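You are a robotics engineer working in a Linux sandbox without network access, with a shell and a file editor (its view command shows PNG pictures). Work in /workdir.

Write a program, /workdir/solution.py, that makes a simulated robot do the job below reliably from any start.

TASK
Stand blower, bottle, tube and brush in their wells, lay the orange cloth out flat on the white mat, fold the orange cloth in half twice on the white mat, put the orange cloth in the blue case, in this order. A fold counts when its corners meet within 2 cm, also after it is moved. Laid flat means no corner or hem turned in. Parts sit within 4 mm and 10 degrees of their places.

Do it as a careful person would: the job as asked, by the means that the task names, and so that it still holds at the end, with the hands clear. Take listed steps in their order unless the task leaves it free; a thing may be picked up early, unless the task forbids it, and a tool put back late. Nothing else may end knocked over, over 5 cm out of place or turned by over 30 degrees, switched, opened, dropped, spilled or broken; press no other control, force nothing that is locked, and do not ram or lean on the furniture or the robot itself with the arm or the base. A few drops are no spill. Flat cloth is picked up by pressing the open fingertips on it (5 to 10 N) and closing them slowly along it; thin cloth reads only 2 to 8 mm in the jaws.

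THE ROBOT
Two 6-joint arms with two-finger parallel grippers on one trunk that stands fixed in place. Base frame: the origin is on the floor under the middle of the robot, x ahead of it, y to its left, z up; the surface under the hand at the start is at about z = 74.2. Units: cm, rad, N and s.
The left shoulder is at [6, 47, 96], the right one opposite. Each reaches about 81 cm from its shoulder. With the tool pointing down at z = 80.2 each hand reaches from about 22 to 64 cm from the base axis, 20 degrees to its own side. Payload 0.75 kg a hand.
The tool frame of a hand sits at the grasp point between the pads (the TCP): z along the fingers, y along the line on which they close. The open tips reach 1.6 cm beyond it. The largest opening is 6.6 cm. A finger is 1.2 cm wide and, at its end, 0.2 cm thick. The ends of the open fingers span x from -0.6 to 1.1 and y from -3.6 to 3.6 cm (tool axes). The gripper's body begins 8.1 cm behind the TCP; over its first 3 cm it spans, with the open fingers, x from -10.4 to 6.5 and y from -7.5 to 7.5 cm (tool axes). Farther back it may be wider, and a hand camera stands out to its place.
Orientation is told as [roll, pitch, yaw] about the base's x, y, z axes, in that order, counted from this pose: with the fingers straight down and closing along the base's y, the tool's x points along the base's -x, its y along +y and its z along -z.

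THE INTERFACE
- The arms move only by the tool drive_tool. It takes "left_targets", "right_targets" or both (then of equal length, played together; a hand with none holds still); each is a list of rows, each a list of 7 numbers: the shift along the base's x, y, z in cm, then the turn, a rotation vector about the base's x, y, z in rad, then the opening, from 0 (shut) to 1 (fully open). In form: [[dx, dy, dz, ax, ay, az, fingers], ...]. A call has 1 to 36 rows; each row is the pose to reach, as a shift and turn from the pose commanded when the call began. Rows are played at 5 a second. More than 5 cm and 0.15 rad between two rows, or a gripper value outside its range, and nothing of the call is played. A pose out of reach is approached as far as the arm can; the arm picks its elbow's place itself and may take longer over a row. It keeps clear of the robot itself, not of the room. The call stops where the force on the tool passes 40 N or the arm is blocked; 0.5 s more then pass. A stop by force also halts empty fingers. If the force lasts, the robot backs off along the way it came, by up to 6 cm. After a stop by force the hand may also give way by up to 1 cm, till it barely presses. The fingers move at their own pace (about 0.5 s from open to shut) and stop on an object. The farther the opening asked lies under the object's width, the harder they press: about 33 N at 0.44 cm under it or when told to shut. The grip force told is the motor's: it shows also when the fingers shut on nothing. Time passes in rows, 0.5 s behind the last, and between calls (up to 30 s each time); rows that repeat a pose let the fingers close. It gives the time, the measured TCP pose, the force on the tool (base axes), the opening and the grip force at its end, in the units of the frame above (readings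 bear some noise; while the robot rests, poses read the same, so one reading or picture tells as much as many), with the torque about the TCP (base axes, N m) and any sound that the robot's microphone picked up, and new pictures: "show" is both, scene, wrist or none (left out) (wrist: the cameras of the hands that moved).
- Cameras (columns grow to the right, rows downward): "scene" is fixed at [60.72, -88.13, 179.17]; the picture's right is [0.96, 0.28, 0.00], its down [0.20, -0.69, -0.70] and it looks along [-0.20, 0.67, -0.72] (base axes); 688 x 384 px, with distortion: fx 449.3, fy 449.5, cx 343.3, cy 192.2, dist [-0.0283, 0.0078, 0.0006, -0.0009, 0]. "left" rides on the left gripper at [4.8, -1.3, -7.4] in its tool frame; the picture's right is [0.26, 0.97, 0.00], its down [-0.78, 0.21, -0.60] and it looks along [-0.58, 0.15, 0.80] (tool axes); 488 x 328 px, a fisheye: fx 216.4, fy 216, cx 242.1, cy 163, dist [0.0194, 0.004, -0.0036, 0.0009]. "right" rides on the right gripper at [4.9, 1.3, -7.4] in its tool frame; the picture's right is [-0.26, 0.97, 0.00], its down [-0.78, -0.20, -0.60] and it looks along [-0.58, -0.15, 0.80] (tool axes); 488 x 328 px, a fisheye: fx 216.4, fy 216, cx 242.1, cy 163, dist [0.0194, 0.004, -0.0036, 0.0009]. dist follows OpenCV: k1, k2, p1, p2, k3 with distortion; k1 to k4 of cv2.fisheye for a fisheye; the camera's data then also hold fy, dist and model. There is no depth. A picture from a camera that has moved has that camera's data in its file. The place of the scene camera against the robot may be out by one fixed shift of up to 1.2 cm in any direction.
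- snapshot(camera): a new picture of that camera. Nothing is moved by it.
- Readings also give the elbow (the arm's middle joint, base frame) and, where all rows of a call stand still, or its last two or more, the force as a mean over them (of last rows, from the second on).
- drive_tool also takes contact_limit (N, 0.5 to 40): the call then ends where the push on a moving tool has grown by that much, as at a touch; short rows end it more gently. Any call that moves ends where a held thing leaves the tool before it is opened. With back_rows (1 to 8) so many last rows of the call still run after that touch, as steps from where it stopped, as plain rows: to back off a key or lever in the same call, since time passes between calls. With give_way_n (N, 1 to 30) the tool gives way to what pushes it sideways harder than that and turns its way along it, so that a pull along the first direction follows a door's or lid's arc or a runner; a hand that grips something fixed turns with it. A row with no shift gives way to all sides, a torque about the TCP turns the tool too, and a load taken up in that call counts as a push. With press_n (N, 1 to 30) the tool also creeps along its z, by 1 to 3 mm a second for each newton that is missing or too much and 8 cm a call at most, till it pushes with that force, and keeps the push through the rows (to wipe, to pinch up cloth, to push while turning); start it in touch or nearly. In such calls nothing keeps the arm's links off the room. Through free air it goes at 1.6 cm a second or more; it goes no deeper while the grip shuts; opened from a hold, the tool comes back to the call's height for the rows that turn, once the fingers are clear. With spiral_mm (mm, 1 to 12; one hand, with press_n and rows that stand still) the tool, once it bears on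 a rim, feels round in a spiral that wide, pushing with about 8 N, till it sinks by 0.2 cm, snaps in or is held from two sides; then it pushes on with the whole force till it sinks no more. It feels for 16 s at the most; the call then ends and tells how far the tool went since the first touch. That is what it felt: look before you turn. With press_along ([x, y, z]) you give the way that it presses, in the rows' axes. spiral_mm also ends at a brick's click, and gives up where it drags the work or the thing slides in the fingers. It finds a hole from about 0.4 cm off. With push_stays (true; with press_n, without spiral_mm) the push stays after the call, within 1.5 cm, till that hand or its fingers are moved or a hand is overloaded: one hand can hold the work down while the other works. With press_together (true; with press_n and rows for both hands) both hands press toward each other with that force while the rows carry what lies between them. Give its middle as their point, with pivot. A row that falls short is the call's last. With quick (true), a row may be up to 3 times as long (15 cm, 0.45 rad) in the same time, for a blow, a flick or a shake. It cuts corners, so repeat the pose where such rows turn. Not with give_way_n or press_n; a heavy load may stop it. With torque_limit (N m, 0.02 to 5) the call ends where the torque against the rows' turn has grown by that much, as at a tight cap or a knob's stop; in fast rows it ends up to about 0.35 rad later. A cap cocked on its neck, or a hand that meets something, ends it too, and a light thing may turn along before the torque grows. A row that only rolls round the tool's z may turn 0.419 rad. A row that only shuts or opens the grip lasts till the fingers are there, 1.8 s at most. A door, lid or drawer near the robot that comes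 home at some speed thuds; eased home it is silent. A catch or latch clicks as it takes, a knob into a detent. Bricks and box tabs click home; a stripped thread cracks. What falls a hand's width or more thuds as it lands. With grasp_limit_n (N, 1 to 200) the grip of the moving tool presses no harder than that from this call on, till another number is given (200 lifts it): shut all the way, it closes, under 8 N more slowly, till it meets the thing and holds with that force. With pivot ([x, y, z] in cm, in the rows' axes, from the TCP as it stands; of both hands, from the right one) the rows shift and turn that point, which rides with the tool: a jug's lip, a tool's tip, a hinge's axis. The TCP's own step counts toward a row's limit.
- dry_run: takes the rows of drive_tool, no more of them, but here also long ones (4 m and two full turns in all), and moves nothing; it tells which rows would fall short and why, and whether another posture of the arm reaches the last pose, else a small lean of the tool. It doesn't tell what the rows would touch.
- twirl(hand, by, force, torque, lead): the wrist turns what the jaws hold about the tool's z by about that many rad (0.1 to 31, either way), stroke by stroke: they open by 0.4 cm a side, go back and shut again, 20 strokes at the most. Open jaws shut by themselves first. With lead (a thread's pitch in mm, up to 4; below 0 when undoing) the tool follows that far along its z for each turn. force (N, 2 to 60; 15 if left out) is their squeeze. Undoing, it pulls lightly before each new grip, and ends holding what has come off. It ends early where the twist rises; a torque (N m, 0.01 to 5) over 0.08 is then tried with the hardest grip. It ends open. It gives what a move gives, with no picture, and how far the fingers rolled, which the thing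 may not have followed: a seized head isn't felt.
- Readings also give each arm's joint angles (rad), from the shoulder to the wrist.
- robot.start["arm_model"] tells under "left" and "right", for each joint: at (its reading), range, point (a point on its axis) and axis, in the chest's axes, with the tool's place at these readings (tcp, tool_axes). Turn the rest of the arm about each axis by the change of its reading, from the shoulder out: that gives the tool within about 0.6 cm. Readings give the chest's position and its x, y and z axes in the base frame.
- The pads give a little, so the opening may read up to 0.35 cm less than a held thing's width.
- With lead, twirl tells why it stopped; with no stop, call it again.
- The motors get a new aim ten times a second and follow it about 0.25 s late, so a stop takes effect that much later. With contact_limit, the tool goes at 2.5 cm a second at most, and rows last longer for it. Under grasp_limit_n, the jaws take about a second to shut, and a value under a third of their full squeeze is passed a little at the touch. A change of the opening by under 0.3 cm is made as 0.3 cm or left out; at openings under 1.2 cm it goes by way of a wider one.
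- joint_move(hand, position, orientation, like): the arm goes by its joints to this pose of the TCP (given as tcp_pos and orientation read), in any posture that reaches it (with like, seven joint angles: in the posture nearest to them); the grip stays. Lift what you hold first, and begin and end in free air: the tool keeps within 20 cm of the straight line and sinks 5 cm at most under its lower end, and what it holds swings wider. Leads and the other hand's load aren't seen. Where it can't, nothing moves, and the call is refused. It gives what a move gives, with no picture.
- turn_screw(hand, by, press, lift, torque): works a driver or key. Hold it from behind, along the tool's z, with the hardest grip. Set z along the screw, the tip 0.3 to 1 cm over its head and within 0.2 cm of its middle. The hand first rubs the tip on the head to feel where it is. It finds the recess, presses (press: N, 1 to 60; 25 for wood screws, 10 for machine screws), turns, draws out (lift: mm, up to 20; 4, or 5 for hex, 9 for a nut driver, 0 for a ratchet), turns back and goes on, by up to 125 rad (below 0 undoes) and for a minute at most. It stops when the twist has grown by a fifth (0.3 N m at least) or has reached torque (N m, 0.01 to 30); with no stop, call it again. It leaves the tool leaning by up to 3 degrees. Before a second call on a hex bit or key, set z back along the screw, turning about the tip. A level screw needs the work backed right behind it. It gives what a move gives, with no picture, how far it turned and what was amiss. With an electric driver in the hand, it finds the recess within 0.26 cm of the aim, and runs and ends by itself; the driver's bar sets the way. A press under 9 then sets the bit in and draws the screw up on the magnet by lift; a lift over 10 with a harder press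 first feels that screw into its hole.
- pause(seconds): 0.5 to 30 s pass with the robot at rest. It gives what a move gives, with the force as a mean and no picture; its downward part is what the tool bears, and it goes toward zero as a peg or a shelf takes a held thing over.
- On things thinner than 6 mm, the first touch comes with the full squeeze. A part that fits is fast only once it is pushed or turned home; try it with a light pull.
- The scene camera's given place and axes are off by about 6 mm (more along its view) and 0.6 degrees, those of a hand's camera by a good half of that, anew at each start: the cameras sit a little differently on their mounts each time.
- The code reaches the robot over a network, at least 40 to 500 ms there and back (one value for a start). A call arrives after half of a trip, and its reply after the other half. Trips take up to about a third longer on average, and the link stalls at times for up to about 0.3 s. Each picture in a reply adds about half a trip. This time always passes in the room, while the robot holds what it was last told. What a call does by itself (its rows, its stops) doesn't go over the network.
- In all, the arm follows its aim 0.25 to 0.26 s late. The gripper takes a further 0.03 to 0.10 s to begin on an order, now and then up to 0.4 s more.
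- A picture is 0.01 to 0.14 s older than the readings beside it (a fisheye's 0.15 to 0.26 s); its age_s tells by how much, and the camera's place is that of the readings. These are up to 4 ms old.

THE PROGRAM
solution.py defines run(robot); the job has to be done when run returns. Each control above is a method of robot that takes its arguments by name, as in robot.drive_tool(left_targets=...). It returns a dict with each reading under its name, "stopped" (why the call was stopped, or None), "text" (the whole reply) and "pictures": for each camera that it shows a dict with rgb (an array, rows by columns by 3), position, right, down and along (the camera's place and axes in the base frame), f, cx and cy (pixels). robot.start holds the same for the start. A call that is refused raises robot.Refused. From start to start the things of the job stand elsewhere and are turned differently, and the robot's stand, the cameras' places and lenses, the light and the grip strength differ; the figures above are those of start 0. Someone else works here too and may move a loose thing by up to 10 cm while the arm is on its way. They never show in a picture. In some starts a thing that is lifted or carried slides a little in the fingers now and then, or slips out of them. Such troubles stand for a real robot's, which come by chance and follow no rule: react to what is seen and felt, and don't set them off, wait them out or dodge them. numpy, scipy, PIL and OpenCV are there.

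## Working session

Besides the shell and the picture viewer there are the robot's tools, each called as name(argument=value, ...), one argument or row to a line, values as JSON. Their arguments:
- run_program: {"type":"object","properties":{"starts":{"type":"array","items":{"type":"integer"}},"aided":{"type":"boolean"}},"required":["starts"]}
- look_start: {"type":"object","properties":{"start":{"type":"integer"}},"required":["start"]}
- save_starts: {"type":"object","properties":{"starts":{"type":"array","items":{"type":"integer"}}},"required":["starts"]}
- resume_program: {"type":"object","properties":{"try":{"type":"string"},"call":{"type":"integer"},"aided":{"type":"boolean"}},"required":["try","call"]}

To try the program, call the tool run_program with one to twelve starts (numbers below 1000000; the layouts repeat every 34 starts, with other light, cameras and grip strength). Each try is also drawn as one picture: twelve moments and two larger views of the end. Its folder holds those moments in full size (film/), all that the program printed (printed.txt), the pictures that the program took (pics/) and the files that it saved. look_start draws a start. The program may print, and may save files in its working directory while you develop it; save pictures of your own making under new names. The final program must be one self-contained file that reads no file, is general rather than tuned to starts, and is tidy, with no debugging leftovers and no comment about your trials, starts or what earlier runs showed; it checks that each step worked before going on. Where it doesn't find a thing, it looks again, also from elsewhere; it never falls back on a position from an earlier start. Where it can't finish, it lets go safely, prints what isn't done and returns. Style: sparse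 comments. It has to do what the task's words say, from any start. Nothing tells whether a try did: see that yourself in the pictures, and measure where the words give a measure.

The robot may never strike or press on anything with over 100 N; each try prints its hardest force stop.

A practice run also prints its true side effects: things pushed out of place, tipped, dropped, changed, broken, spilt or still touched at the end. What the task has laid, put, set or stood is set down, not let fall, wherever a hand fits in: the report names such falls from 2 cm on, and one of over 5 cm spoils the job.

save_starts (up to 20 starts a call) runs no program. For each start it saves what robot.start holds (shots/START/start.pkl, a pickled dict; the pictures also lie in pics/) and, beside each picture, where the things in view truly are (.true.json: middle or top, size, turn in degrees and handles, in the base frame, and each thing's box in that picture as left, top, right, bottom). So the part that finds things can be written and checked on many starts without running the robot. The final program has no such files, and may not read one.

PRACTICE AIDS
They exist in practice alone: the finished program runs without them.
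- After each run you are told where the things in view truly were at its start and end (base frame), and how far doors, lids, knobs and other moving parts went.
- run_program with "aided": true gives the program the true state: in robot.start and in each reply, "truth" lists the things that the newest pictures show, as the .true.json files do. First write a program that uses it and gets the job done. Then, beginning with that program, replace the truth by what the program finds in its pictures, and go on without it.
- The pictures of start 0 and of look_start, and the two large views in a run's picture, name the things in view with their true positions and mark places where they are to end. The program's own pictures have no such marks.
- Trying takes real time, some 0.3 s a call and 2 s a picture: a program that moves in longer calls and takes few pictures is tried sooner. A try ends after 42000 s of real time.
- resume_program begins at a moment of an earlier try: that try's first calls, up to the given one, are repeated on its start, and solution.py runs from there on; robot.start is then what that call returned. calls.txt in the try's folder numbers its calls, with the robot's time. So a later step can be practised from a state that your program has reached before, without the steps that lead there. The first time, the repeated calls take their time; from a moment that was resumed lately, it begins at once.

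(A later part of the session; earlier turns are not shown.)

```bash
cd /workdir && cat src/h_job.py src/z_run.py src/e_outline.py && cat full.py half.py
```

```text
# ---------------------------------------------------------------- the job

ROUNDS = 45


class Job(Folder):
    def __init__(self, robot):
        super().__init__(robot)
        self.cloth_state = "not laid flat, folded or in the case"

    def pack_items(self):
        self.locate_case()
        for item in self.items:
            self.pack(item)
            log("PACKED", item.name, self.reading["t"])  #D
        self.heap = self.heap[:0]

    def next_step(self, outline, folds):
        """What to do with the cloth as it is seen now, and with how many sound folds that leaves it."""
        if folds == 2 and outline.is_folded(2):
            return (self.slide if norm(self.off_place(outline)) > 1.2 else self.stow), 2
        if folds == 1 and outline.is_folded(1):
            if not self.creased:
                return self.crease, 1
            if abs(outline.long_bearing()) > 0.13:
                return self.turn, 1
            if norm(self.off_place(outline)) > 1.5:
                return self.slide, 1
            return self.second_fold, 2
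        dent = outline.dents()[0].max()
        if outline.area > 755 and outline.sides().min() > 25.5 and dent < 3:
            on_mat = np.abs(self.mat.local(outline.points)).max() < MAT_HALF
            if self.strokes[4] < 3 and not (on_mat and abs(outline.yaw()) < 0.12 and norm(outline.centre - self.flat_place()) < 3):
                return self.square_up, 0
            if self.short_hem(outline) is not None:
                return self.smooth, 0
            if on_mat and outline.is_folded(0):
                return self.first_fold, 1
            if dent > 1.5:
                return self.turn_over, 0
        return self.spread_once, 0

    def pack_cloth(self):
        """Where a step has gone wrong it is tried again, or the cloth is spread anew."""
        folds, stuck = 0, False
        folds = V.get("folds", 0)  #D
        for _ in range(ROUNDS):
            if folds == 2:
                self.park(self.left)
                self.locate_case()
            outline = self.see_cloth(37 - 5 * folds)
            log("   shape", folds, outline.sides(), *outline.dents(), "CALL", self.ncalls); rel(self, "   true")  #D
            if folds == 2 and self.in_case(outline) and outline.is_folded(2):
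                self.cloth_state = None
                return
            step, after = (self.spread_once, 0) if stuck else self.next_step(outline, folds)
            log("STEP", step.__name__)  #D
            folds, stuck = min(folds, after), False
            self.cloth_state = ("not laid flat, folded or in the case", "not folded twice or in the case", "not in the case")[folds]
            try:
                step(outline)
                folds = after
            except (Lost, OutOfReach) as trouble:
                log("LOST", repr(trouble), traceback.format_exc()[-300:] if isinstance(trouble, OutOfReach) else "")  #D
                stuck = isinstance(trouble, OutOfReach)
                self.drop_safely()
        raise Trouble("the cloth does not come right")

    def let_go_of_all(self):
        if self.held:
            self.rid_hand()
        self.drop_safely()
        self.park(*self.arms)

    def undone(self):
        missing = [f"the {item.name} is not in its well" for item in self.items if item not in self.packed]
        return missing + [f"the cloth is {self.cloth_state}"] * bool(self.cloth_state)


def run(robot):
    job = Job(robot)
    try:
        job.calibrate()
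        job.pack_items()
        job.pack_cloth()
        job.park(*job.arms)
    except Trouble as trouble:
        print(f"Stopped: {trouble}. Not done: {'; '.join(job.undone()) or 'nothing'}.")
        try:
            job.let_go_of_all()
        except Trouble as further:
            print(f"The hands could not be cleared: {further}.")


# ---------------------------------------------------------------- seeing cloth

SIDE = 29.8
# after no, one and two folds: least and most area, shortest and longest sides, deepest dent
SHAPES = ((805, 920, (27.5, 31.5), 1.2),
          (390, 470, ([13.2, 13.2, 28, 28], [15.9, 15.9, 31, 31]), 1.3),
          (180, 245, (12.8, 16.1), 1.5))


def is_orange(rgb):
    red, green, blue = np.moveaxis(rgb, -1, 0)
    clipped = red > 238
    return np.maximum(red - green, clipped * (red - blue)) > 0.085 * (rgb.sum(-1) + 20)


class Vertex:
    """A place where the outline turns sharply; it may be a corner of the cloth or only the end of a fold."""

    def __init__(self, outline, index):
        self.index = index
        self.point = outline.at(index)
        self.ways, self.runs, lines, bends = [], [], [], []
        for sense in (1, -1):
            points = outline.at(index + sense * np.arange(3, 14))
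            way = np.linalg.svd(points - points.mean(0))[2][0]
            way *= np.sign(way @ (points[-1] - points[0]))
            self.ways.append(way)
            lines.append(points.mean(0))
            bends.append(np.abs(cross(way, points - points.mean(0))).max())
            self.runs.append(outline.straight_run(index, sense))
        self.angle = np.arccos(np.clip(self.ways[0] @ self.ways[1], -1, 1))
        self.outward = -unit(self.ways[0] + self.ways[1])
        tip = lines[0] + self.ways[0] * cross(lines[1] - lines[0], self.ways[1]) / (cross(*self.ways) + 1e-6)
        self.blunt, self.bend = norm(tip - self.point), max(bends)
        self.score = np.exp(-((self.angle - np.pi / 2) / 0.3) ** 2 - (self.blunt / 0.8) ** 2 - (self.bend / 0.25) ** 2)


class Outline:
    """The outline of the cloth on the table, counterclockwise, as some pictures agree on it."""

    STEP = 0.25

    def __init__(self, views, centre):
        self.views = views
        self.grid = Grid(centre, 42, 0.14)
        cloth, bare = np.any([self.cover(view) for view in views], 0)
        mask = cv2.morphologyEx((cloth & ~bare).astype(np.uint8), cv2.MORPH_CLOSE, np.ones((3, 3)))
        contours = cv2.findContours(mask, cv2.RETR_EXTERNAL, cv2.CHAIN_APPROX_NONE)[0]
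        self.area = max(map(cv2.contourArea, contours), default=0) * self.grid.step**2
        if self.area < 50:
            raise Lost("the cloth is not in sight")
        contour = max(contours, key=cv2.contourArea)
        self.mask = cv2.drawContours(np.zeros_like(mask), [contour], -1, 1, -1) > 0
        self.centre = at_height(self.grid.xy[self.mask].mean(0), MAT_Z)
        self.unseen = at_height(self.grid.xy[ndimage.binary_dilation(self.mask, iterations=2) & ~cloth & ~bare], MAT_Z)
        self.whole = len(self.unseen) < 25
        points = ndimage.gaussian_filter1d(self.grid.origin + self.grid.step * contour[:, 0, ::-1], 1.2, axis=0, mode="wrap")
        if cross(points, np.roll(points, -1, 0)).sum() < 0:
            points = points[::-1]
        length = np.r_[0, np.cumsum(norm(np.diff(points, axis=0)))]
        self.points = at_height(np.c_[[np.interp(np.arange(0, length[-1], self.STEP), length, c) for c in points.T]].T, MAT_Z)
        ahead, behind = (unit(np.roll(self.points, shift, 0) - self.points) for shift in (-7, 7))
        sharpness = np.where(cross(ahead, behind) > 0, (ahead * behind).sum(1), -1)
        peaks = (sharpness > -0.8) & (sharpness == ndimage.maximum_filter1d(sharpness, 13, mode="wrap"))
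        self.vertices = [Vertex(self, index) for index in np.flatnonzero(peaks)]

    def cover(self, view):
        """Where the picture shows cloth, and where it shows that there is none."""
        rgb = self.grid.draw(view, view.colours(), MAT_Z + 0.1)
        orange = is_orange(rgb)
        return orange, ~orange & ((rgb.max(-1) > 85) | (greenness(rgb) > 0.06))

    def moved_in(self, view):
        return np.sum(ndimage.binary_erosion(self.mask, iterations=9) & self.cover(view)[1]) * self.grid.step**2 > 14

    def at(self, index):
        return self.points[index % len(self.points)]

    def straight_run(self, index, sense):
        """For how many steps from this point on the outline stays about straight."""
        points = self.at(index + sense * np.arange(int(SIDE / self.STEP) + 4))
        for count in range(8, len(points), 2):
            chord = points[count] - points[0]
            if np.abs(cross(unit(chord), points[:count] - points[0])).max() > 0.3 + 0.03 * norm(chord):
                break
        return count - 2

    def depth(self, points):
        """How far points lie inside the outline."""
        contour = self.points[:, :2].astype(np.float32)
        return np.array([cv2.pointPolygonTest(contour, (float(x), float(y)), True) for x, y, _ in np.atleast_2d(points)])

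    def quad(self, yaw=0.0):
        """Where straight lines fitted to the four sides meet, counterclockwise from the near right."""
        corners = at_height(cv2.boxPoints(cv2.minAreaRect(self.points[:, :2].astype(np.float32))), MAT_Z)
        middle = corners.mean(0)
        corners = np.array(sorted(corners, key=lambda corner: wrap(bearing(corner - middle) - yaw)))
        for _ in range(2):
            lines = []
            for a, b in zip(corners, np.roll(corners, -1, 0)):
                share, inside = (self.points - a) @ (b - a) / norm(b - a) ** 2, cross(unit(b - a), self.points - a)
                near = self.points[(np.abs(share - 0.5) < 0.42) & (inside < 4)]
                if len(near) < 8:
                    return corners
                fit = cv2.fitLine(near[:, :2].astype(np.float32), cv2.DIST_L1, 0, 0.01, 0.01).ravel()
                lines.append((at_height(fit[2:], MAT_Z), at_height(fit[:2], 0.0)))
            corners = np.array([p + u * cross(q - p, v) / (cross(u, v) + 1e-6) for (p, u), (q, v) in zip(lines[-1:] + lines, lines)])
        return corners

    def corners(self):
        """As quad, but told by the outline close to each corner."""
        quad, corners = self.quad(), []
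        for corner, *neighbours in zip(quad, np.roll(quad, 1, 0), np.roll(quad, -1, 0)):
            near = self.points[norm(self.points - corner) < 3.5] - corner
            corners.append(corner + sum(np.percentile(near @ way, 80) * way for way in unit(corner - np.array(neighbours))))
        return np.array(corners)

    def sides(self):
        """The lengths of the right, far, left and near side."""
        return norm(np.roll(self.quad(), -1, 0) - self.quad())

    def yaw(self):
        near_right, far_right, far_left, near_left = self.quad()
        return bearing(far_right + far_left - near_right - near_left)

    def long_bearing(self):
        """The bearing of the long sides, between ahead to the right and back to the left."""
        return (self.yaw() + np.pi / 2 * (np.argmax(self.sides()) % 2) + np.pi / 4) % np.pi - np.pi / 4

    def dents(self):
        """How far the outline falls short of its four corners, and of its sides at the most."""
        corners = self.quad()
        along = np.vstack([np.linspace(a, b, 21)[2:-2] for a, b in zip(corners, np.roll(corners, -1, 0))])
        return -self.depth(corners), -self.depth(along).min()

    def is_folded(self, times):
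        """Whether this is the outline of the whole cloth, a half or a quarter of it, with nothing turned in or standing out."""
        least, most, (short, long), dent = SHAPES[times]
        sides, (corners, along) = np.sort(self.sides()), self.dents()
        return (self.whole and least < self.area < most and corners.max() < dent and along < dent + 0.3
                and np.all(sides > short) and np.all(sides < long))
ROUNDS=36
def run(robot):
    def body(c):
        try:
            c.calibrate(); c.calibrated=1; c.pack_items()
            checkpoint(c,'packed'); log('CALL',c.ncalls)
            c.pack_cloth(); c.park(*c.arms); log('DONE',c.reading['t'],c.ncalls)
        except Trouble as e:
            log('FAILED',traceback.format_exc()[-500:]); print('FAILED',e); c.let_go_of_all()
    record(Job,robot,body)
ROUNDS=7
def run(robot):
    V.update(popq()); log('SEEN 0 VARIANT',V); e=Exp(robot,'/workdir/runs/%s/packed'%V['state'])
    def body(c):
        c.cloth_at=c.mat.point(-4,3); c.creased=True; c.pack_cloth(); c.park(*c.arms); log('DONE')
    record(e.c,robot,body)
```

```bash
cd /workdir && cat src/f_cloth.py
```

```text
# ---------------------------------------------------------------- handling cloth

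FOREARM = 30.3
HAND_BALLS = np.array([(-8, 0, -11, 2.5), (-4, 0, -11, 2.5), (4.5, 0, -9, 2.5), (0, 5, -10.5, 2.5), (0, -5, -10.5, 2.5),
                       (0, 0, -12, 3.5), (0, 0, -18, 4), (0, 0, -4.5, 2.5), (0, 0, -1, 1.5)])
HAND_CROSS = np.array([*itertools.product((-11, 6.5), (-3, 3), (-8.1, -13)), *itertools.product((-3.5, 3.5), (-7.5, 7.5), (-8.1, -13)),
                       *itertools.product((-4.5, 4.5), (-4.5, 4.5), (-16, -20)), (7.5, 0, -6.5)])


def hand_balls(pose):
    return np.c_[pose[0] + HAND_BALLS[:, :3] @ pose[1].T, HAND_BALLS[:, 3]]


def balls_gap(a, b):
    return np.min(norm(a[:, None, :3] - b[:, :3]) - a[:, 3:] - b[:, 3])


def arms_gap(poses):
    """How near the two hands come to each other, or to the other's forearm."""
    balls = []
    for arm, (p, R) in poses.items():
        wrist = p + R @ TIP - HAND_LENGTH * R[:, 2]
        out = wrist - arm.shoulder
        elbow = wrist - out / 2 + np.sqrt(max(FOREARM**2 - out @ out / 4, 0)) * unit(np.cross(out, np.cross(UP, out)))
        balls.append(np.r_[hand_balls((p, R)), np.linspace([*wrist, 4.5], [*elbow, 4.5], 9)])
    return balls_gap(*balls)


class Grip:
    """Where the open fingertips come down on the cloth, the bearing on which they close, and how they shift meanwhile."""

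    def __init__(self, point, closing, width, drift=np.zeros(3), lean=np.zeros(3), slope=0.0):
        self.point, self.closing, self.width = at_height(point, MAT_Z), closing, width
        self.drift, self.lean, self.slope = drift, lean, slope
        self.pose = None


class ClothHands(ItemHands):
    """Looks at the cloth, pinches it and lets go of it."""

    def __init__(self, robot):
        super().__init__(robot)
        self.cloth_at = self.outline = None
        self.misses = 0
        self.wary = True

    def cloth_views(self, centre, height):
        """Pictures from two sides, by both hands where both get there."""
        poses = {arm: self.viewpoint(arm, centre, height, -arm.side * np.pi / 2 - bearing(centre - arm.shoulder), 0.7, 0.37)
                 for arm in self.arms if abs(centre[1]) < 22}
        if poses and None not in poses.values() and arms_gap(poses) > 2:
            self.move({arm: [arm.raised(arm.pose, 86 - arm.pose[0][2]), pose] for arm, pose in poses.items()},
                      dict.fromkeys(poses, 1.0), step=3.5, rest=2)
            return [self.look(arm) for arm in self.arms]
        arm = min(self.arms, key=lambda arm: norm(centre - arm.shoulder))
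        return [view for swing in (0.6, -0.6) if (view := self.look_at(arm, centre, height - 5, swing))]

    def see_cloth(self, height=37.0):
        places = [self.cloth_at] + [self.mat.point(x, y) for x, y in ((-8, 35), (0, 0), (12, 35), (-5, -30))]
        for centre in [place for place in places if place is not None]:
            try:
                outline = Outline(self.cloth_views(centre, height), centre)
                if norm((outline.centre - centre)[:2]) > 9:
                    outline = Outline(self.cloth_views(outline.centre, height), outline.centre)
                if not outline.whole:
                    aim = outline.centre + (0.5, 0.2, 0) * (outline.unseen[len(outline.unseen) // 2] - outline.centre)
                    outline = Outline(outline.views + self.cloth_views(aim, height), outline.centre)
            except Lost:
                continue
            self.cloth_at, self.outline = outline.centre, outline
            note(self, outline)  #D
            return outline
        raise Trouble("the cloth is nowhere to be seen")

    def can_take(self, arm, grip):
        pose = grip.pose = (arm.level_hand if grip.width else arm.hand)(grip.point, grip.closing, grip.lean)
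        return (bool(pose) and self.room(pose, HAND_CROSS) > 1 and arm.reaches(pose, arm.raised(pose, 5))
                and max(hand_gap(pose, grip.width, self.obstacles()), balls_gap(hand_balls(pose), self.obstacles()) - 1.5 - grip.width / 2) > 0.5)

    def bear_down(self, rows, press=4, **options):
        """Plays rows of (shift, opening) while the fingertips press on the table."""
        targets = {arm.name + "_targets": [[*map(float, shift), 0.0, 0.0, 0.0, float(grip)] for shift, grip in steps]
                   for arm, steps in rows.items()}
        for arm, steps in rows.items():
            arm.grip = steps[-1][1]
        return self.call("drive_tool", **targets, press_n=press, press_along=[0, 0, -1], **options)["stopped"]

    def land(self, arms, press=4):
        for _ in range(5):
            before = {arm: arm.tip[2] for arm in arms}
            self.bear_down({arm: [(np.zeros(3), arm.grip)] * 4 for arm in arms}, press)
            if all(before[arm] - arm.tip[2] < 0.04 or arm.force[2] > press + 1.5 for arm in arms):
                break

    def hover(self, grips, helper=()):
        """Brings the hands over their grips, and a helping hand over its pose, and sees whether the cloth is still there."""
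        if not all(grip.pose or self.can_take(arm, grip) for arm, grip in grips.items()):
            raise OutOfReach("the cloth is out of reach")
        goals = {arm: arm.raised(pose, 10) for arm, pose in [(arm, grip.pose) for arm, grip in grips.items()] + [*dict(helper).items()]}
        if len(goals) == 1:
            self.take_turn(*goals)
        ways = [arm.sweep(arm.pose, goal, np.linspace(0.1, 0.9, 9)) for arm, goal in goals.items()]
        if len(goals) == 2 and min(arms_gap(dict(zip(goals, poses))) for poses in zip(*ways)) < 1.5:
            self.park(*goals)
            self.move({arm: [(arm.shoulder + (aside := rot(0.4 * arm.side * UP)) @ (p - arm.shoulder) + 5 * UP, aside @ R)]
                       for arm, (p, R) in goals.items()}, step=3)
        self.move({arm: [goal] for arm, goal in goals.items()}, dict.fromkeys(goals, 1.0), step=3)
        self.wary = not (self.wary and any(self.outline.moved_in(self.look(arm)) for arm in grips))
        if not self.wary:
            raise Lost("the cloth is not where it was")

    def touch_down(self, grips, press, within=1.0):
        """Presses the fingertips, both bearing alike, on the cloth."""
        tips = {arm: grip.point + abs(grip.slope) * grip.width / 2 * UP for arm, grip in grips.items()}
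        axes = {arm: rot(grip.slope * heading(grip.closing - np.pi / 2)) @ grip.pose[1] for arm, grip in grips.items()}

        def above(height):
            return {arm: [(tips[arm] + height * UP - axes[arm] @ TIP, axes[arm])] for arm in grips}

        for _ in range(3):
            self.move(above(2.5), {arm: grip.width / FULL_OPEN for arm, grip in grips.items()}, step=2)
            self.move(above(0.5), step=1.2)
            self.land(grips, press)
            miss = {arm: at_height(arm.tip - grip.point, 0.0) for arm, grip in grips.items()}
            log("  down", *[np.r_[miss[a][:2], slope(a), a.tip[2], a.force[2]] for a in grips])  #D
            tilt = {arm: (arm.slope - grip.slope) * (grip.width > 0) for arm, grip in grips.items()}
            if all(abs(tilt[arm]) < 0.014 + 0.15 * abs(grip.slope) and norm(miss[arm]) < within for arm, grip in grips.items()):
                return
            for arm in grips:
                tips[arm] = tips[arm] - 0.8 * miss[arm]
                axes[arm] = rot(0.8 * tilt[arm] * np.cross(UP, axes[arm][:, 1])) @ axes[arm]

    def pinch(self, grips, press=4, squeeze=15, thickness=0.07, within=0.4):
        self.touch_down(grips, press, within)
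        shares = np.r_[np.linspace(0, 1, 7)[1:], 1, 1]
        for _ in range(4):
            gaps = {arm: arm.opening * (arm.opening > 1.2) for arm in grips}
            stopped = self.bear_down({arm: [(s * gaps[arm] / grip.width * grip.drift, (1 - s) * gaps[arm] / FULL_OPEN) for s in shares]
                                      for arm, grip in grips.items()}, press, grasp_limit_n=squeeze)
            log("  closing", stopped, [(a.opening, self.reading[a.name + "_grasp_force"]) for a in grips])  #D
            if not stopped:
                break
        self.call("pause", seconds=1.0)
        rel(self, "  pinched")  #D
        if any(arm.opening < thickness for arm in grips):
            self.misses += 1
            self.unpinch(grips)
            raise Lost("the cloth did not come between the fingers")

    def unpinch(self, grips):
        """Opens the fingers on the table, so that they draw the pinched place smooth again."""
        self.land(grips, 3)
        shares = np.r_[np.linspace(0, 1, 7)[1:], 1]
        rows = {}
        for arm, grip in grips.items():
            back = -rot(UP * (arm.closing - grip.closing)) @ grip.drift
            rows[arm] = [(s * back, s * grip.width / FULL_OPEN) for s in shares]
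        self.bear_down(rows, 3, grasp_limit_n=200)
        self.lift_off(grips)

    def lift_off(self, arms):
        self.move({arm: [(arm.pose[0] + 1.5 * UP, arm.pose[1]), arm.raised(arm.pose, 6)] for arm in arms}, step=1.5)

    def fingertips(self, arm, track):
        """The grips with which the shut fingers can follow this track on the table without turning."""
        farthest = max(track, key=lambda point: norm(point - arm.shoulder))
        along = arm.radial_hand(farthest)[1][:, 2]
        for roll in (0, np.pi / 2, -np.pi / 2):
            grips = [Grip(point, bearing(farthest - arm.shoulder) + np.pi / 2 + roll, 0.0, lean=unit(at_height(along, 0.0)) * np.arccos(-along[2]))
                     for point in (track[0], farthest, track[-1])]
            if all(self.can_take(arm, grip) for grip in grips):
                yield grips[0]

    def shove(self, options, press=4, relax=False):
        """Follows the first of these tracks that are within reach with pressed fingertips, which move all layers alike."""
        for tracks, grips in ((tracks, dict(zip(tracks, grips))) for tracks in options
                              for grips in itertools.product(*itertools.starmap(self.fingertips, tracks.items()))):
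            if len(grips) == 1 or arms_gap({arm: grip.pose for arm, grip in grips.items()}) > 1.5:
                break
        else:
            raise OutOfReach("the cloth is out of reach")
        self.hover(grips)
        self.touch_down(grips, press)
        self.cloth_at = self.cloth_at + np.mean([track[-1] - track[0] for track in tracks.values()], 0)
        tell(self, "on")  #D
        ends = {arm: arm.tip + track[-1] - track[0] for arm, track in tracks.items()}
        self.bear_down({arm: [(point - track[0], 0.0) for point in [*track[1:], track[-1]]] for arm, track in tracks.items()}, press)
        tell(self, "shoved"); log("  ends", *[(arm.tip - track[-1])[:2] for arm, track in tracks.items()], *[a.force for a in grips])  #D
        if relax:
            self.bear_down({arm: [(0.8 * at_height(arm.tip - end, 0.0), 0.0)] * 2 for arm, end in ends.items()}, press)
        self.lift_off(grips)

    def release(self, sweeps):
        """Opens a little and smooths the pinched place down along each hand's sweep."""
        self.fingers(dict.fromkeys(sweeps, 0.3), grasp_limit_n=200)
        self.trace({arm: [(arm.tip + sweep + rise * UP, arm.closing) for rise in (0, 7)] for arm, sweep in sweeps.items()}, step=1.0)

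    def draw(self, routes, **options):
        """Moves hands that hold cloth."""
        stopped = self.trace(routes, **options)
        if stopped or any(arm.opening < 0.04 for arm in routes):
            log("  draw", stopped, [a.opening for a in routes])  #D
            raise Lost("the cloth has slipped")

    def drop_safely(self):
        """Lays down on the mat whatever cloth is still in a hand."""
        holding = [arm for arm in self.arms if arm.grip == 0 and arm.opening > 0.04]
        empty = [arm for arm in self.arms if arm not in holding]
        if empty:
            self.park(*empty)
            self.fingers(dict.fromkeys(empty, 1.0), grasp_limit_n=200)
        if holding:
            middle = np.mean([arm.tip for arm in holding], 0)
            high = max(middle[2], MAT_Z + 14)
            for x, y in ((-8, 2), (-2, 8), (0, 14)):
                place = self.mat.point(x, y * sum(arm.side for arm in holding), 1.5)
                stations = at_height(middle, high), at_height(place, high), place
                with contextlib.suppress(OutOfReach):
                    self.trace({arm: [(arm.tip + station - middle, arm.closing) for station in stations] for arm in holding})
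                    break
            else:
                self.move({arm: [(at_height(arm.pose[0], high), arm.pose[1])]
                           + [arm.radial_hand(self.mat.point(-5, 12 * arm.side, z)) for z in (14, 1.5)] for arm in holding})
            self.fingers(dict.fromkeys(holding, 0.6), grasp_limit_n=200)
            self.lift_off(holding)
            self.cloth_at = self.mat.point(-4, 0)


# ---------------------------------------------------------------- spreading the cloth

# a swing that throws the hanging cloth out behind the hands: how far they are short of their goal, and how high
SWING = (19, 31.5), (31, 31.5), (20, 25), (15, 15), (11, 11), (6, 7)
RAISING = (8, 0), (20, 0.3), (28, 0.65), (33, 1)


class Hang:
    """Where both hands are while the cloth hangs between them, to be laid down away from the robot (way 1) or towards it (-1)."""

    def __init__(self, mat, grips, turns, way):
        self.mat, self.grips, self.turns, self.way = mat, grips, turns, way
        left, right = (grip.point + grip.drift for grip in grips.values())
        self.first, self.half = (left + right) / 2, norm(left - right) / 2 - 0.5
        self.skew, self.aside = wrap(bearing(left - right) - np.pi / 2 - mat.yaw), 0.0

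    def at(self, x, z, share=1.0):
        """Each hand's point and closing, this share of the way from the grips to a hem held at x across the mat."""
        centre = at_height(self.first + share * (self.mat.point(x, self.aside) - self.first), MAT_Z + z)
        across = heading(self.mat.yaw + np.pi / 2 + (1 - share) * self.skew)
        places = {}
        for arm, grip in self.grips.items():
            inset = 1.3 + (grip.width - 0.6) * np.cos(grip.closing + self.turns[arm] - self.mat.yaw) ** 2
            places[arm] = (centre + arm.side * self.half * across - share * self.way * inset * self.mat.R[:, 0],
                           grip.closing + share * self.turns[arm])
        return places

    def poses(self, *place):
        return {arm: arm.hand(*hold) for arm, hold in self.at(*place).items()}

    def keep_off(self, balls, end):
        """Shifts the lay to the left till the right hand stays clear of these balls."""
        arm = [*self.grips][1]
        for self.aside in np.arange(0, 8, 0.5):
            holds = [(self.at(end - back * self.way, z)[arm], out) for back, z, out in ((11, 9, 0), (6, 6, 0), (0, 0, 3))]
            if all(hand_gap(arm.hand(point - out * self.mat.R[:, 1], closing), 4.0, balls) > 0 for (point, closing), out in holds):
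                return

    def gap(self):
        return min(arms_gap({arm: grip.pose for arm, grip in self.grips.items()}), arms_gap(self.poses(-16, 0)) - 4 * (self.half > 10.5),
                   *[arms_gap(self.poses(0, z, share)) for z, share in RAISING])


class Spreader(ClothHands):
    """Hangs the cloth by its likeliest corners and lays it down, again and again, till it lies flat."""

    def __init__(self, robot):
        super().__init__(robot)
        self.stale = 0  # how often a nearly flat cloth has been laid again without being turned
        self.strokes = np.zeros(5)

    def corner_grips(self, arm, outline, vertex, toward):
        """Ways to pinch a vertex. Cloth rises in a fold when the fingers close along a hem; on the bias it only shrinks."""
        width = 3.6 + 0.7 * (self.misses % 3)
        grips = []
        for way in sorted(vertex.ways, key=lambda way: -way @ toward, reverse=self.misses % 2 == 1):
            inward = np.cross(UP, way) * np.sign(cross(vertex.outward, way))
            point = vertex.point + (width / 2 + 0.7 + 1.3 / np.tan(np.clip(vertex.angle, 0.7, 1.8))) * way + 1.3 * inward
            grips += [Grip(point, bearing(way) + flip, width, width / 2 * way) for flip in (0, np.pi)]
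        for skew in np.arange(1, 13) * np.pi / 6 + np.pi / 3:
            grips.append(Grip(vertex.point - 3.4 * vertex.outward, bearing(vertex.outward) + skew, 5.2))
        for rank, grip in enumerate(grips):
            grip.rank = min(rank // 2, 3)
            if outline.depth(grip.point)[0] > 0.6 and self.case.gap(grip.point) > 4 and self.can_take(arm, grip):
                yield grip

    @staticmethod
    def twist(arm, point, closing):
        return wrap(closing - np.pi / 2 - bearing(point - arm.shoulder))

    def turns_freely(self, arm, grip, stations):
        """Whether the wrist can follow to these (point, turn)."""
        start = self.twist(arm, grip.point, grip.closing) + bearing(grip.point - arm.shoulder)
        return all(abs(start + turn - bearing(point - arm.shoulder)) < 2.65 for point, turn in [(grip.point, 0)] + stations)

    def drape(self, outline, vertex):
        """The left hand hangs the cloth by one corner and draws it out across the mat; gives whether it could."""
        arm = self.left
        end = next((p for y in np.arange(-11, 10) if norm(((p := self.mat.point(-6, y)) - arm.shoulder)[:2]) < 66), self.mat.point(-6, 10))
        start = self.mat.point(-6, min(self.mat.local(end)[1] + 55, 47))
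        turn = wrap(self.mat.yaw - np.pi / 2 - bearing(vertex.outward))
        for grip, turn in itertools.product(self.corner_grips(arm, outline, vertex, -vertex.outward), (turn, turn - 2 * np.pi * np.sign(turn))):
            early = turn - np.clip(turn, -1, 1)
            if self.turns_freely(arm, grip, [(start, early), (end, turn)]):
                break
        else:
            return False
        log("drape", outline.vertices.index(vertex), grip.rank, self.mat.local(grip.point), grip.closing, turn)  #D
        self.hover({arm: grip})
        self.pinch({arm: grip})
        early, late, way = grip.closing + early, grip.closing + turn, unit(end - start)
        self.draw({arm: [(grip.point + 12 * UP, grip.closing), (start + 42 * UP, early)]}, step=2.5)
        self.cloth_at = end - 17 * way
        self.draw({arm: [(start + 4 * way + 36 * UP, early), (start + 22 * way + 25 * UP, late),
                         (end - 7 * way + 4 * UP, late), (end + 0.6 * UP, late)]})
        self.unpinch({arm: grip})
        return True

    def lay_plan(self, outline, a, b):
        """How the left hand takes vertex a and the right hand b, or None."""
        line = b.point - a.point
        turn = wrap(self.mat.yaw - np.pi / 2 - bearing(line))
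        if abs(turn) > 1.9:
            return None
        way = -np.sign(cross(line, outline.centre - a.point))
        options, turns = [], {}
        for arm, vertex in zip(self.arms, (a, b)):
            turns[arm] = turn + np.clip(wrap(self.mat.yaw + np.arctan2(arm.side, way) - bearing(vertex.outward) - turn), -1.2, 1.2)
            stations = [(self.mat.point(x, 11 * arm.side), turns[arm]) for x in (-20, 15)]
            options.append([grip for grip in self.corner_grips(arm, outline, vertex, arm.side * line) if self.turns_freely(arm, grip, stations)][:4])
        hangs = [Hang(self.mat, dict(zip(self.arms, grips)), turns, way) for grips in itertools.product(*options)]
        return min([hang for hang in hangs if hang.gap() > 1.5], default=None,
                   key=lambda hang: sum(grip.rank for grip in hang.grips.values()) - 0.1 * min(hang.gap(), 8))

    def lay(self, hang, taut):
        """Swings the cloth out and lays it down. The hands come down inwards, which keeps the held corners from turning
        under, and then open on the mat while they draw the hem straight."""
        def along(*places, **options):
            self.draw({arm: [hang.at(*place)[arm] for place in places] for arm in self.arms}, **options)

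        grips, way, across = hang.grips, hang.way, self.mat.R[:, 1]
        self.hover(grips)
        self.pinch(grips)
        self.cloth_at = self.mat.centre
        along(*[(0, z, share) for z, share in RAISING])
        while hang.half < 17 and not taut:
            hang.half += 0.6
            along((0, 33), step=0.5)
            reached, pull = (self.left.tip - self.right.tip) @ across / 2, (self.right.force - self.left.force) @ across / 2
            log("   pull", hang.half, reached, pull)  #D
            if pull > 9 or (pull > 3 and reached < hang.half - 0.25):
                hang.half = reached - 0.5
                break
        near, far = max(STAND_X + 4.5 - self.mat.centre[0], -28), min(66.5 - self.mat.centre[0], FAR_WALL - 9)
        end = min(self.mat.local(self.flat_place())[0] + 15 * way, far - 1)
        hang.keep_off(self.obstacles(), end)
        along((end - 7 * way, 31.5), rest=4)
        swing = [hang.poses(np.clip(end - back * way, near, far), z) for back, z in SWING]
        self.follow({arm: [poses[arm] for poses in swing] for arm in grips}, rest=0, quick=True)
        along((end - 2 * way, 4), (end, 2.8))
        hang.half -= np.clip((arms_gap(hang.poses(end, 0)) - 1) / 2, 0, 2)
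        along((end, 0.6), step=0.8)
        self.land(grips, 2)
        self.bear_down({arm: [(5 * share * arm.side * across, min(1, 1.5 * share) * grip.width / FULL_OPEN)
                              for share in np.r_[np.linspace(0.1, 1, 10), 1]] for arm, grip in grips.items()}, 2, grasp_limit_n=200)
        self.lift_off(grips)

    def haul(self, outline):
        """Lifts the cloth by any place that a hand can take and brings it to the mat."""
        inside = outline.grid.xy[::14, ::14][outline.mask[::14, ::14]]
        places = sorted(at_height(inside, MAT_Z), key=lambda place: norm(place - outline.centre))
        for place, arm, swing in itertools.product(places, self.arms, (0, 0.7, -0.7, 1.4, -1.4)):
            grip = Grip(place, bearing(place - arm.shoulder) + np.pi / 2 + swing, 5.0)
            if outline.depth(place)[0] > 2 and self.can_take(arm, grip) and hand_gap(grip.pose, grip.width, self.case.spheres()) > 0.5:
                log("haul", arm.name, place)  #D
                self.hover({arm: grip})
                self.pinch({arm: grip}, press=7)
                self.draw({arm: [(place + 32 * UP, grip.closing)]})
                return self.drop_safely()
        raise Trouble("the cloth is out of reach")

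    def flat_place(self):
        return self.mat.point(np.clip(45 - self.mat.centre[0], -2.5, 2.5), 0)

    def square_up(self, outline):
        """On its own side, each hand draws the corner that leads the way to where the flat cloth belongs."""
        starts = outline.centre + 0.8 * (outline.quad() - outline.centre)
        goals = self.flat_place() + 0.41 * SIDE * np.array([(-1, -1, 0), (1, -1, 0), (1, 1, 0), (-1, 1, 0)]) @ self.mat.R.T
        self.strokes[4] += 1
        leading = {arm: far if (goals - starts)[[near, far], 0].sum() > 0 else near for arm, near, far in ((self.left, 3, 2), (self.right, 0, 1))}
        self.shove({arm: np.linspace(starts[i], goals[i], 12) + inset * unit(outline.centre - starts[i]) for arm, i in leading.items()}
                   for inset in (0, 2, 4))

    def short_hem(self, outline):
        """The side that most needs smoothing, or None."""
        dents = outline.dents()[0]
        short = (28.7, 30, 28.7, 30) - np.minimum(outline.sides(), 29) + max(820 - outline.area, 0) / 30
        need = np.maximum(short - (0.7, 1.7, 0.7, 1.7) * self.strokes[:4], np.maximum(dents, np.roll(dents, -1)) - 0.9 - 0.2 * self.strokes[:4])
        return min(np.flatnonzero((need > 0) & (self.strokes[:4] < 2)), key=lambda side: (self.strokes[side], -need[side] - side % 2), default=None)

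    def smooth(self, outline):
        """Both hands stroke a hem that lies short out to its corners."""
        side, corners = self.short_hem(outline), outline.quad()
        side = V.pop("side", side)  #D
        self.strokes[side] += 1
        ends = corners[list(((0, 1), (2, 1), (2, 3), (3, 0))[side])]
        middle, inward = ends.mean(0), np.cross(UP, unit(corners[side - 3] - corners[side]))
        options = []
        for arm, way in zip(self.arms, unit(ends - middle)):
            tracks = (middle + np.linspace((SIDE / 2 - 5.4) * way + inward, SIDE / 2 * way, 9) + inset * inward - short * way
                      for short, inset in sorted(itertools.product((0, 3.5, 7), (1, 2.5, 4, 6, 8)), key=sum))
            options.append(list(itertools.islice((track for track in tracks if any(self.fingertips(arm, track))), 3)))
        log("  stroke", side, [o and ((o[0][0] - middle) @ inward, norm(o[0][0] - middle)) for o in options])  #D
        try:
            self.shove((dict(zip(self.arms, pair)) for pair in itertools.product(*options)), relax=True)
        except OutOfReach:
            self.strokes[side] = 9

    def pair_score(self, outline, a, b):
        """How much is to be gained by holding two vertices, and whether they are seen to be the ends of a straight hem."""
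        line = b.point - a.point
        apart = norm(line)
        in_line = min(max(way @ line for way in a.ways), -min(way @ line for way in b.ways)) > 0.96 * apart
        hem = in_line and abs(apart - SIDE) < 2
        depths = cross(unit(line), outline.grid.xy[outline.mask] - a.point[:2])
        beyond = np.mean(depths > 0)
        score = (a.score + 0.15) * (b.score + 0.15) * np.exp(-abs(apart - SIDE) / 15 - min(beyond, 1 - beyond) / 0.25)
        if hem:
            # the swing opens what is turned in at the far end, but not along the sides
            filled = np.sum(np.abs(depths) < 24) * outline.grid.step**2 / (24 * SIDE)
            score *= 3 + 6 * min(filled, 1) ** 10
        if apart > SIDE + 2 and outline.area > 380:
            score *= 0.25
        if abs(line @ self.mat.R[:, 1]) > 0.7 * apart:
            score *= 0.3**self.stale
        return score * (1 if beyond > 0.5 else 2), hem

    def turn_over(self, outline):
        """A corner that is turned under can only be stroked out once it lies on top."""
        self.spread_once(outline, over=True)

    def spread_once(self, outline, over=False):
        self.strokes = np.zeros(5)
        couples = [(a, b) for a, b in itertools.permutations(outline.vertices, 2) if norm(a.point - b.point) > 15 and outline.area > 260]
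        for (score, hem), a, b in sorted([(self.pair_score(outline, a, b), a, b) for a, b in couples], key=lambda option: -option[0][0]):
            hang = self.lay_plan(outline, a, b)
            if hang:
                log("lay", outline.vertices.index(a), outline.vertices.index(b), score, hem, [g.rank for g in hang.grips.values()], hang.skew, hang.way, self.stale)  #D
                if over:
                    hang.way = -hang.way
                self.lay(hang, hem)
                self.stale = self.stale + 1 if outline.area > 540 and abs(hang.skew) < 0.8 else 0
                return
        vertices = outline.vertices if self.case.gap(outline.centre) > 0 else []
        for vertex in sorted(vertices, key=lambda v: -(v.score + 0.2) * norm(v.point - outline.centre) ** 2):
            if self.drape(outline, vertex):
                return
        self.haul(outline)
```

```bash
cd /workdir && cat dev.py | head -220
```

```text
import pickle, time, os, glob
np.set_printoptions(suppress=True, linewidth=200, precision=2)
def state_of(c):
    d={k:v for k,v in c.__dict__.items() if k not in ('robot','left','right','arms','reading','holder','outline','packed')}; d['npacked']=[i.name for i in c.packed]
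    a=[{k:v for k,v in arm.__dict__.items() if k not in ('rig','sightings','finger_edges')} for arm in c.arms]
    return d,a,{k:v for k,v in c.reading.items() if k!='pictures'}
class U(pickle.Unpickler):
    def find_class(self,m,n):
        return globals()[n] if n in globals() and isinstance(globals()[n],type) else super().find_class(m,n)
def plain(o):
    if isinstance(o,dict): return {k:plain(v) for k,v in o.items()}
    if isinstance(o,(list,tuple)): return type(o)(plain(v) for v in o)
    if type(o).__module__==__name__: return {'__cls':type(o).__name__,**plain(o.__dict__)}
    return o
def unplain(o):
    if isinstance(o,dict):
        d={k:unplain(v) for k,v in o.items()}
        if '__cls' in d:
            x=object.__new__(globals()[d.pop('__cls')]); x.__dict__.update(d); return x
        return d
    if isinstance(o,(list,tuple)): return type(o)(unplain(v) for v in o)
    return o
def dump(o,name): pickle.dump(plain(o),open(name+'.pkl','wb'))
def load(name): return unplain(pickle.load(open(name if name.endswith('.pkl') else name+'.pkl','rb')))
def checkpoint(c,name):
    dump(state_of(c),name); print('CHECKPOINT',name,'t',c.reading['t'],flush=True)
def restore(cls,robot,name):
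    d,a,rd=load(name)
    c=object.__new__(cls); c.__dict__.update(d); c.robot=robot
    c.reading={**rd,**(robot.start if robot else {})}
    c.arms=[]
    for x in a:
        arm=object.__new__(Arm); arm.__dict__.update(x); arm.rig=c; arm.sightings=[]; arm.finger_edges=None; c.arms.append(arm)
    c.arms=tuple(c.arms); c.left,c.right=c.arms
    c.packed=[i for i in c.items if i.name in d.get('npacked',[p.name for p in d.get('packed',[])])]; c.holder=c.outline=None; c.cloth_state='x'
    if len(c.packed)==4: c.heap=c.heap[:0]
    if c.case and len(c.case.place)==3: c.case=Case(*c.case.place)
    return c
def truth(c,name):
    return next((t for t in c.reading.get('truth',[]) if name in t['name']),None)
def sheet(ims,name,cols=3,scale=1):
    ims=[np.nan_to_num(i).clip(0,255).astype(np.uint8) for i in ims]
    ims=[cv2.cvtColor(i,8) if i.ndim==2 else i for i in ims]
    H=max(i.shape[0] for i in ims); W=max(i.shape[1] for i in ims)
    ims=[cv2.copyMakeBorder(i,0,H-i.shape[0],0,W-i.shape[1],0) for i in ims]
    while len(ims)%cols: ims.append(ims[0]*0)
    im=np.vstack([np.hstack(ims[i:i+cols]) for i in range(0,len(ims),cols)])
    if scale!=1: im=cv2.resize(im,None,fx=scale,fy=scale,interpolation=cv2.INTER_AREA if scale<1 else cv2.INTER_CUBIC)
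    cv2.imwrite(name,im[:,:,::-1])
def log(*a):
    print(*[str(x).replace('np.float64','').replace('array','') if not isinstance(x,float) else round(x,2) for x in a],file=open('log.txt','a'),flush=True)
def ct(c):
    t=truth(c,'cloth')
    return t and f"own {t['own_corners']} open {t['lies_open']} top {t['top_z']}"
class Exp:
    def __init__(s,robot,name):
        s.c=c=restore(Job if 'Job' in globals() else Folder,robot,name); c.__dict__.setdefault('misses',0); c.stale=0; c.strokes=np.zeros(5); c.wary=True; c.laid=None; s.ims=[]; s.t=time.time()
        for a in c.arms: a.grip=1.0 if a.opening>6.3 else 0.0 if a.opening<1 else a.opening/6.6
    def snap(s,*a,tag=''):
        c=s.c
        for x in a:
            v=c.scene() if x is None else c.look(x); im=v.rgb
            if x is None:
                u=v.project(c.mat.point(0,0,12)).astype(int); x0=int(np.clip(u[0]-122,0,688-244)); y0=int(np.clip(u[1]-82,0,384-164))
                im=cv2.resize(im[y0:y0+164,x0:x0+244],None,fx=2,fy=2,interpolation=cv2.INTER_CUBIC)
            im=im.copy(); cv2.putText(im,f'{len(s.ims)} {tag}',(5,20),0,.6,(255,255,0),2); s.ims.append(im)
        log(len(s.ims)-1,tag,c.reading['t'],round(time.time()-s.t),ct(c),c.left.opening,c.right.opening)
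        sheet(s.ims,'sheet.png',4,.8)
        return v
    def own(s): return np.array(truth(s.c,'cloth')['own_corners'])
def pinch(c,goals,width=4.0,force=4,z=MAT_Z,hover=6,rows=6):
    def at(a,h):
        p,R=goals[a]; return at_height(p,z+h)-R@TIP,R
    c.move({a:[at(a,hover)] for a in goals},{a:width/6.6 for a in goals})
    c.move({a:[at(a,0.8)] for a in goals},step=1.5); c.settle({a:at(a,0.8) for a in goals},.2,1)
    for a in goals:
        for k in range(4):
            z0=a.tip[2]
            r=c.call('drive_tool',**{a.name+'_targets':[[0]*6+[a.grip]]*5},press_n=force,press_along=[0,0,-1])
            log('  pressed',a.tip,r[a.name+'_contact_force'],r['stopped'],r['t'])
            if z0-a.tip[2]<0.08 and k or a.tip[2]<z+.35: break
        r=c.call('drive_tool',**{a.name+'_targets':[[0]*6+[float(g)] for g in np.r_[np.linspace(a.grip,0,rows+1)[1:],0]]},press_n=force,press_along=[0,0,-1])
        a.grip=0; a.play[1:3]=1
        log('  closed',a.tip,r[a.name+'_contact_force'],r['stopped'],a.opening,r['t'],ct(c))
def held(c,x,z,half,turn,y=0):
    # turn: +45deg = far corner bisector, 0 = along x, -45deg = near corner bisector
    return {a:(c.mat.point(x,y+a.side*half,z),(0 if a.side>0 else np.pi)+a.side*turn) for a in c.arms}
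def run2(c,*ws,**k): return c.trace({a:[w[a] for w in ws] for a in c.arms},**k)
def forces(c): return c.reading['left_contact_force'],c.reading['right_contact_force']
def lay(e,near=-15.5):
    c=e.c; L,R=c.arms
    c.move({a:[(a.pose[0]+6*UP,a.pose[1])] for a in c.arms})
    h=min(10,norm(L.tip-R.tip)/2)
    run2(c,held(c,-2,22,h,.2),held(c,0,33,9.5,0))
    run2(c,held(c,0,33,10.7,0),step=.4)
    r=run2(c,held(c,0,33,16,0),contact_limit=5,step=.4)
    d=norm(L.tip-R.tip); log('stretch',r,d,forces(c)); h=d/2-.5
    run2(c,held(c,6,33,h,0)); e.snap(None); log(forces(c))
    r=run2(c,held(c,near+30,30,h,0),held(c,near+27,25.5,h,0),held(c,near+14,13,h,-.2),held(c,near+3,3,h,-.7),held(c,near,.8,h,-.78),step=2)
    log(r,forces(c),L.tip,R.tip); e.snap(None,L,R)
    c.fingers({L:.3,R:.3},3); e.snap(L,R)
    run2(c,held(c,near-3,.8,h+3,-.78),held(c,near-3,8,h+3,-.78),step=1)
    c.move({a:[(c.mat.point(-10,a.side*14,24),attitude(-a.side*.9,-.1))] for a in c.arms},{L:1,R:1}); e.snap(None,L,R)
def reach_pinch(c,a,p,yaw):
    for t in np.arange(0,.9,.1):
        A=attitude(yaw,t)
        if a.inverse(at_height(p,MAT_Z-.5)-A@TIP+1.5*heading(yaw),A) is not None: log('tilt',t); return p,A
def pinch2(c,goals,force=4,z=MAT_Z,rows=7,keep=1.0):
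    # goals: arm -> (outer finger point, outward bearing, closing bearing, width)
    def at(a,h):
        p,out,cl,w=goals[a]; return at_height(p-keep*w/2*heading(out),z+h),cl
    def pose(a,h):
        p,cl=at(a,h); yaw=cl-np.pi/2
        for t in np.arange(0,.9,.05):
            A=attitude(yaw,t); wr=at(a,0)[0]-A@TIP-20*A[:,2]
            if norm(wr-a.shoulder)<EASY_REACH: break
        return p-A@TIP,A
    c.move({a:[pose(a,6)] for a in goals},{a:goals[a][3]/6.6 for a in goals})
    c.move({a:[pose(a,0.8)] for a in goals},step=1.5); c.settle({a:pose(a,0.8) for a in goals},.15,2)
    log(' aim',[a.tip-at(a,.8)[0] for a in goals])
    for k in range(4):
        z0={a:a.tip[2] for a in goals}
        r=c.call('drive_tool',**{a.name+'_targets':[[0]*6+[a.grip]]*5 for a in goals},press_n=force,press_along=[0,0,-1])
        log('  pressed',[a.tip-at(a,0)[0] for a in goals],forces(c),r['stopped'],r['t'])
        if all(z0[a]-a.tip[2]<0.08 and k or a.tip[2]<z+.35 for a in goals): break
    r=c.call('drive_tool',**{a.name+'_targets':[[*map(float,-keep*s*goals[a][3]/2*heading(goals[a][1])),0,0,0,float(a.grip*(1-s))] for s in np.r_[np.linspace(0,1,rows+1)[1:],1]] for a in goals},press_n=force,press_along=[0,0,-1])
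    for a in goals: a.grip=0; a.play[1:3]=1
    log('  closed',[a.tip for a in goals],forces(c),r['stopped'],[a.opening for a in goals],r['t'],ct(c))
def overview(e,tag=''):
    c=e.c
    c.move({a:[(c.mat.point(-10,a.side*15,24),attitude(-a.side*.9,-.1))] for a in c.arms},{a:1 for a in c.arms}); e.snap(None,*c.arms,tag=tag)
def slope(a): return np.degrees(a.pose[1][2,1])
def press(c,arms,rows,force):
    return c.call('drive_tool',**{a.name+'_targets':rows[a] for a in arms},press_n=force,press_along=[0,0,-1])
def pinch3(c,a,p,cl,w,force=4,bias=0,fix=True,rows=7):
    def pose(h):
        A=attitude(cl-np.pi/2); A=rot(A[:,0]*-np.radians(bias))@A; return at_height(p,MAT_Z+h)-A@TIP,A
    c.go(a,pose(4),grip=w/6.6); c.go(a,pose(.8),step=1.5); s=[slope(a)]
    for k in range(4):
        z0=a.tip[2]; press(c,[a],{a:[[0]*6+[a.grip]]*4},force); s.append(slope(a))
        if z0-a.tip[2]<0.08 and k or a.tip[2]<MAT_Z+.35: break
    for k in range(3 if fix else 0):
        if abs(slope(a)-bias)<.25: break
        R=a.pose[1]; turn=R[:,0]*np.radians(slope(a)-bias)*np.sign(-R[2,2]); shift=R@TIP-rot(turn)@R@TIP
        press(c,[a],{a:[[*map(float,shift),*map(float,turn),a.grip]]*3},force); s.append(slope(a))
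    o0=np.array(truth(c,'cloth')['own_corners']); t0=c.reading['t']; z=a.tip[2]; f=c.reading[a.name+'_contact_force']; tq=c.reading[a.name+'_torque']
    r=press(c,[a],{a:[[0]*6+[float(a.grip*(1-s))] for s in np.r_[np.linspace(0,1,rows+1)[1:],1]]},force); a.grip=0; a.play[1:3]=1
    o1=np.array(truth(c,'cloth')['own_corners'])
    log(a.name,'w',w,'F',force,'slopes',np.array(s),round(slope(a),2),'z',round(z,2),f,tq,'OPEN',a.opening,'dt',round(r['t']-t0,1),'moved',((o1-o0)@heading(cl)))
def unpinch(c,a,w,force=3):
    press(c,[a],{a:[[0]*6+[float(w/6.6*s)] for s in np.r_[np.linspace(0,1,5)[1:],1]]},force); a.grip=w/6.6
    c.go(a,(a.pose[0]+4*UP,a.pose[1]))
def tr(c,item,foot):
    t=truth(c,item.name)
    if not t or not hasattr(c,'off'): return ''
    return f"T{(np.array(t['centre'])+c.off-foot-UP*item.top/2)} {t['tilt']}"
import traceback
def record(cls,robot,body):
    c=cls(robot) if isinstance(cls,type) else cls; c0=Rig.look; shots=[]
    def look(self,arm):
        v=c0(self,arm); v.truth=self.reading.get('truth'); v.t=self.reading['t']; shots.append(v); return v
    Rig.look=look
    call0=Rig.call; n=[0]
    def call(self,tool,**k):
        r=call0(self,tool,**k); n[0]+=1
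        m=truth(self,'mat')
        if m and self.mat is not None and hasattr(self,'calibrated') and not hasattr(self,'off'): self.off=self.mat.centre-m['top']
        if r.get('stopped') and 'contact_limit' not in k: log('STOP',n[0],r['stopped'])
        return r
    Rig.call=call; Rig.ncalls=n
    f0=Rig.follow
    def follow(self,paths,*a,**k):
        if len(getattr(self,'packed',[]))==4:
            B=self.obstacles(); who=[f.name for f in traceback.extract_stack()[-5:-1]]
            if self.right in paths:
                g=min((norm((p+HAND_BALLS[:,:3]@R.T)[:,None]-B[:,:3])-HAND_BALLS[:,3:]-B[:,3]).min() for p,R in paths[self.right])
                if g<2: log('NEAR items',float(g),*who)
            N=len(next(iter(paths.values()))); P={a:paths.get(a,[a.pose]*N) for a in self.arms}
            g=min(arms_gap({a:P[a][i] for a in P}) for i in range(N))
            if g<.5: log('NEAR arms',float(g),*who)
        return f0(self,paths,*a,**k)
    Rig.follow=follow
    try: body(c)
    except Exception as ex:
        log('FAILED',c.reading['t'],traceback.format_exc()[-600:]); print('FAILED',repr(ex))
    dump(shots,'shots')
def overlay(v,it,f,axis=UP,h=None,size=380):
    R=axes_about(axis); P,O,C=it.outline((v.p-f)@R); P=f+P@R.T; ok,px,n=v.edges(P,O@R.T,C,3); uv=v.project(P)
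    m=(uv.max(0)+uv.min(0))/2; h=h or max(25,np.ptp(uv,axis=0).max()*.6); S=size/2/h
    im=cv2.warpAffine(v.rgb,np.array([[S,0,-S*(m[0]-h)],[0,S,-S*(m[1]-h)]],float),(size,size),flags=cv2.INTER_CUBIC)
    for u,o,p in zip(uv,ok,px):
        cv2.circle(im,tuple(map(int,(u-m+h)*S)),1,(0,0,255) if o else (255,0,0),-1)
        if o: cv2.circle(im,tuple(map(int,(p-m+h)*S)),1,(255,255,0),-1)
    return im
NOTES=[]
def note(c,o):
    t=truth(c,'cloth'); own=np.array(t['own_corners'])+getattr(c,'off',0) if t else None
    NOTES.append(dict(views=o.views,centre=o.centre,own=own,t=c.reading['t'],open=t and t['lies_open'],top=t and t['top_z'],mat=c.mat))
    dump(NOTES[-1],'note%02d'%(len(NOTES)-1))
    log('SEEN',len(NOTES)-1,c.reading['t'],'area',round(o.area),o.whole,t and (t['lies_open'],t['top_z']),
        ' '.join(f"{i}:{v.score:.2f}"+('*%d'%norm(own-v.point).argmin() if t and norm(own-v.point).min()<1.2 else '') for i,v in enumerate(o.vertices)))
def draw_note(n,k=0,size=420,half=27,o=None,label=''):
    o=o or Outline(n['views'],n['centre']); g=Grid(o.centre,half,2*half/size); v=o.views[k]
    im=np.nan_to_num(g.draw(v,v.rgb.astype(np.float32),MAT_Z+.1)).clip(0,255).astype(np.uint8)[::-1,::-1].copy()
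    px=lambda p: tuple(int(x) for x in (size-g.cell(p))[::-1])
    for p in o.points[::3]: cv2.circle(im,px(p),0,(0,0,255),-1)
    for i,x in enumerate(o.vertices):
        cv2.putText(im,f'{i}:{x.score:.1f}',tuple(np.add(px(x.point+2.2*x.outward),(-14,4)).tolist()),0,.42,(0,0,160),1)
    if n['own'] is not None:
        for i,p in enumerate(n['own']): cv2.circle(im,px(p),5,(0,255,255),1)
    cv2.putText(im,f"{label} {n['open']}",(4,16),0,.55,(255,0,255),2)
    return im
SNAPS=[]
def snap(c,tag,*arms):
    for x in (None,)+arms:
        v=c.scene() if x is None else c.look(x); im=v.rgb
        if x is None:
            u=v.project(c.mat.point(0,0,8)).astype(int); x0=int(np.clip(u[0]-122,0,688-244)); y0=int(np.clip(u[1]-82,0,384-164))
```

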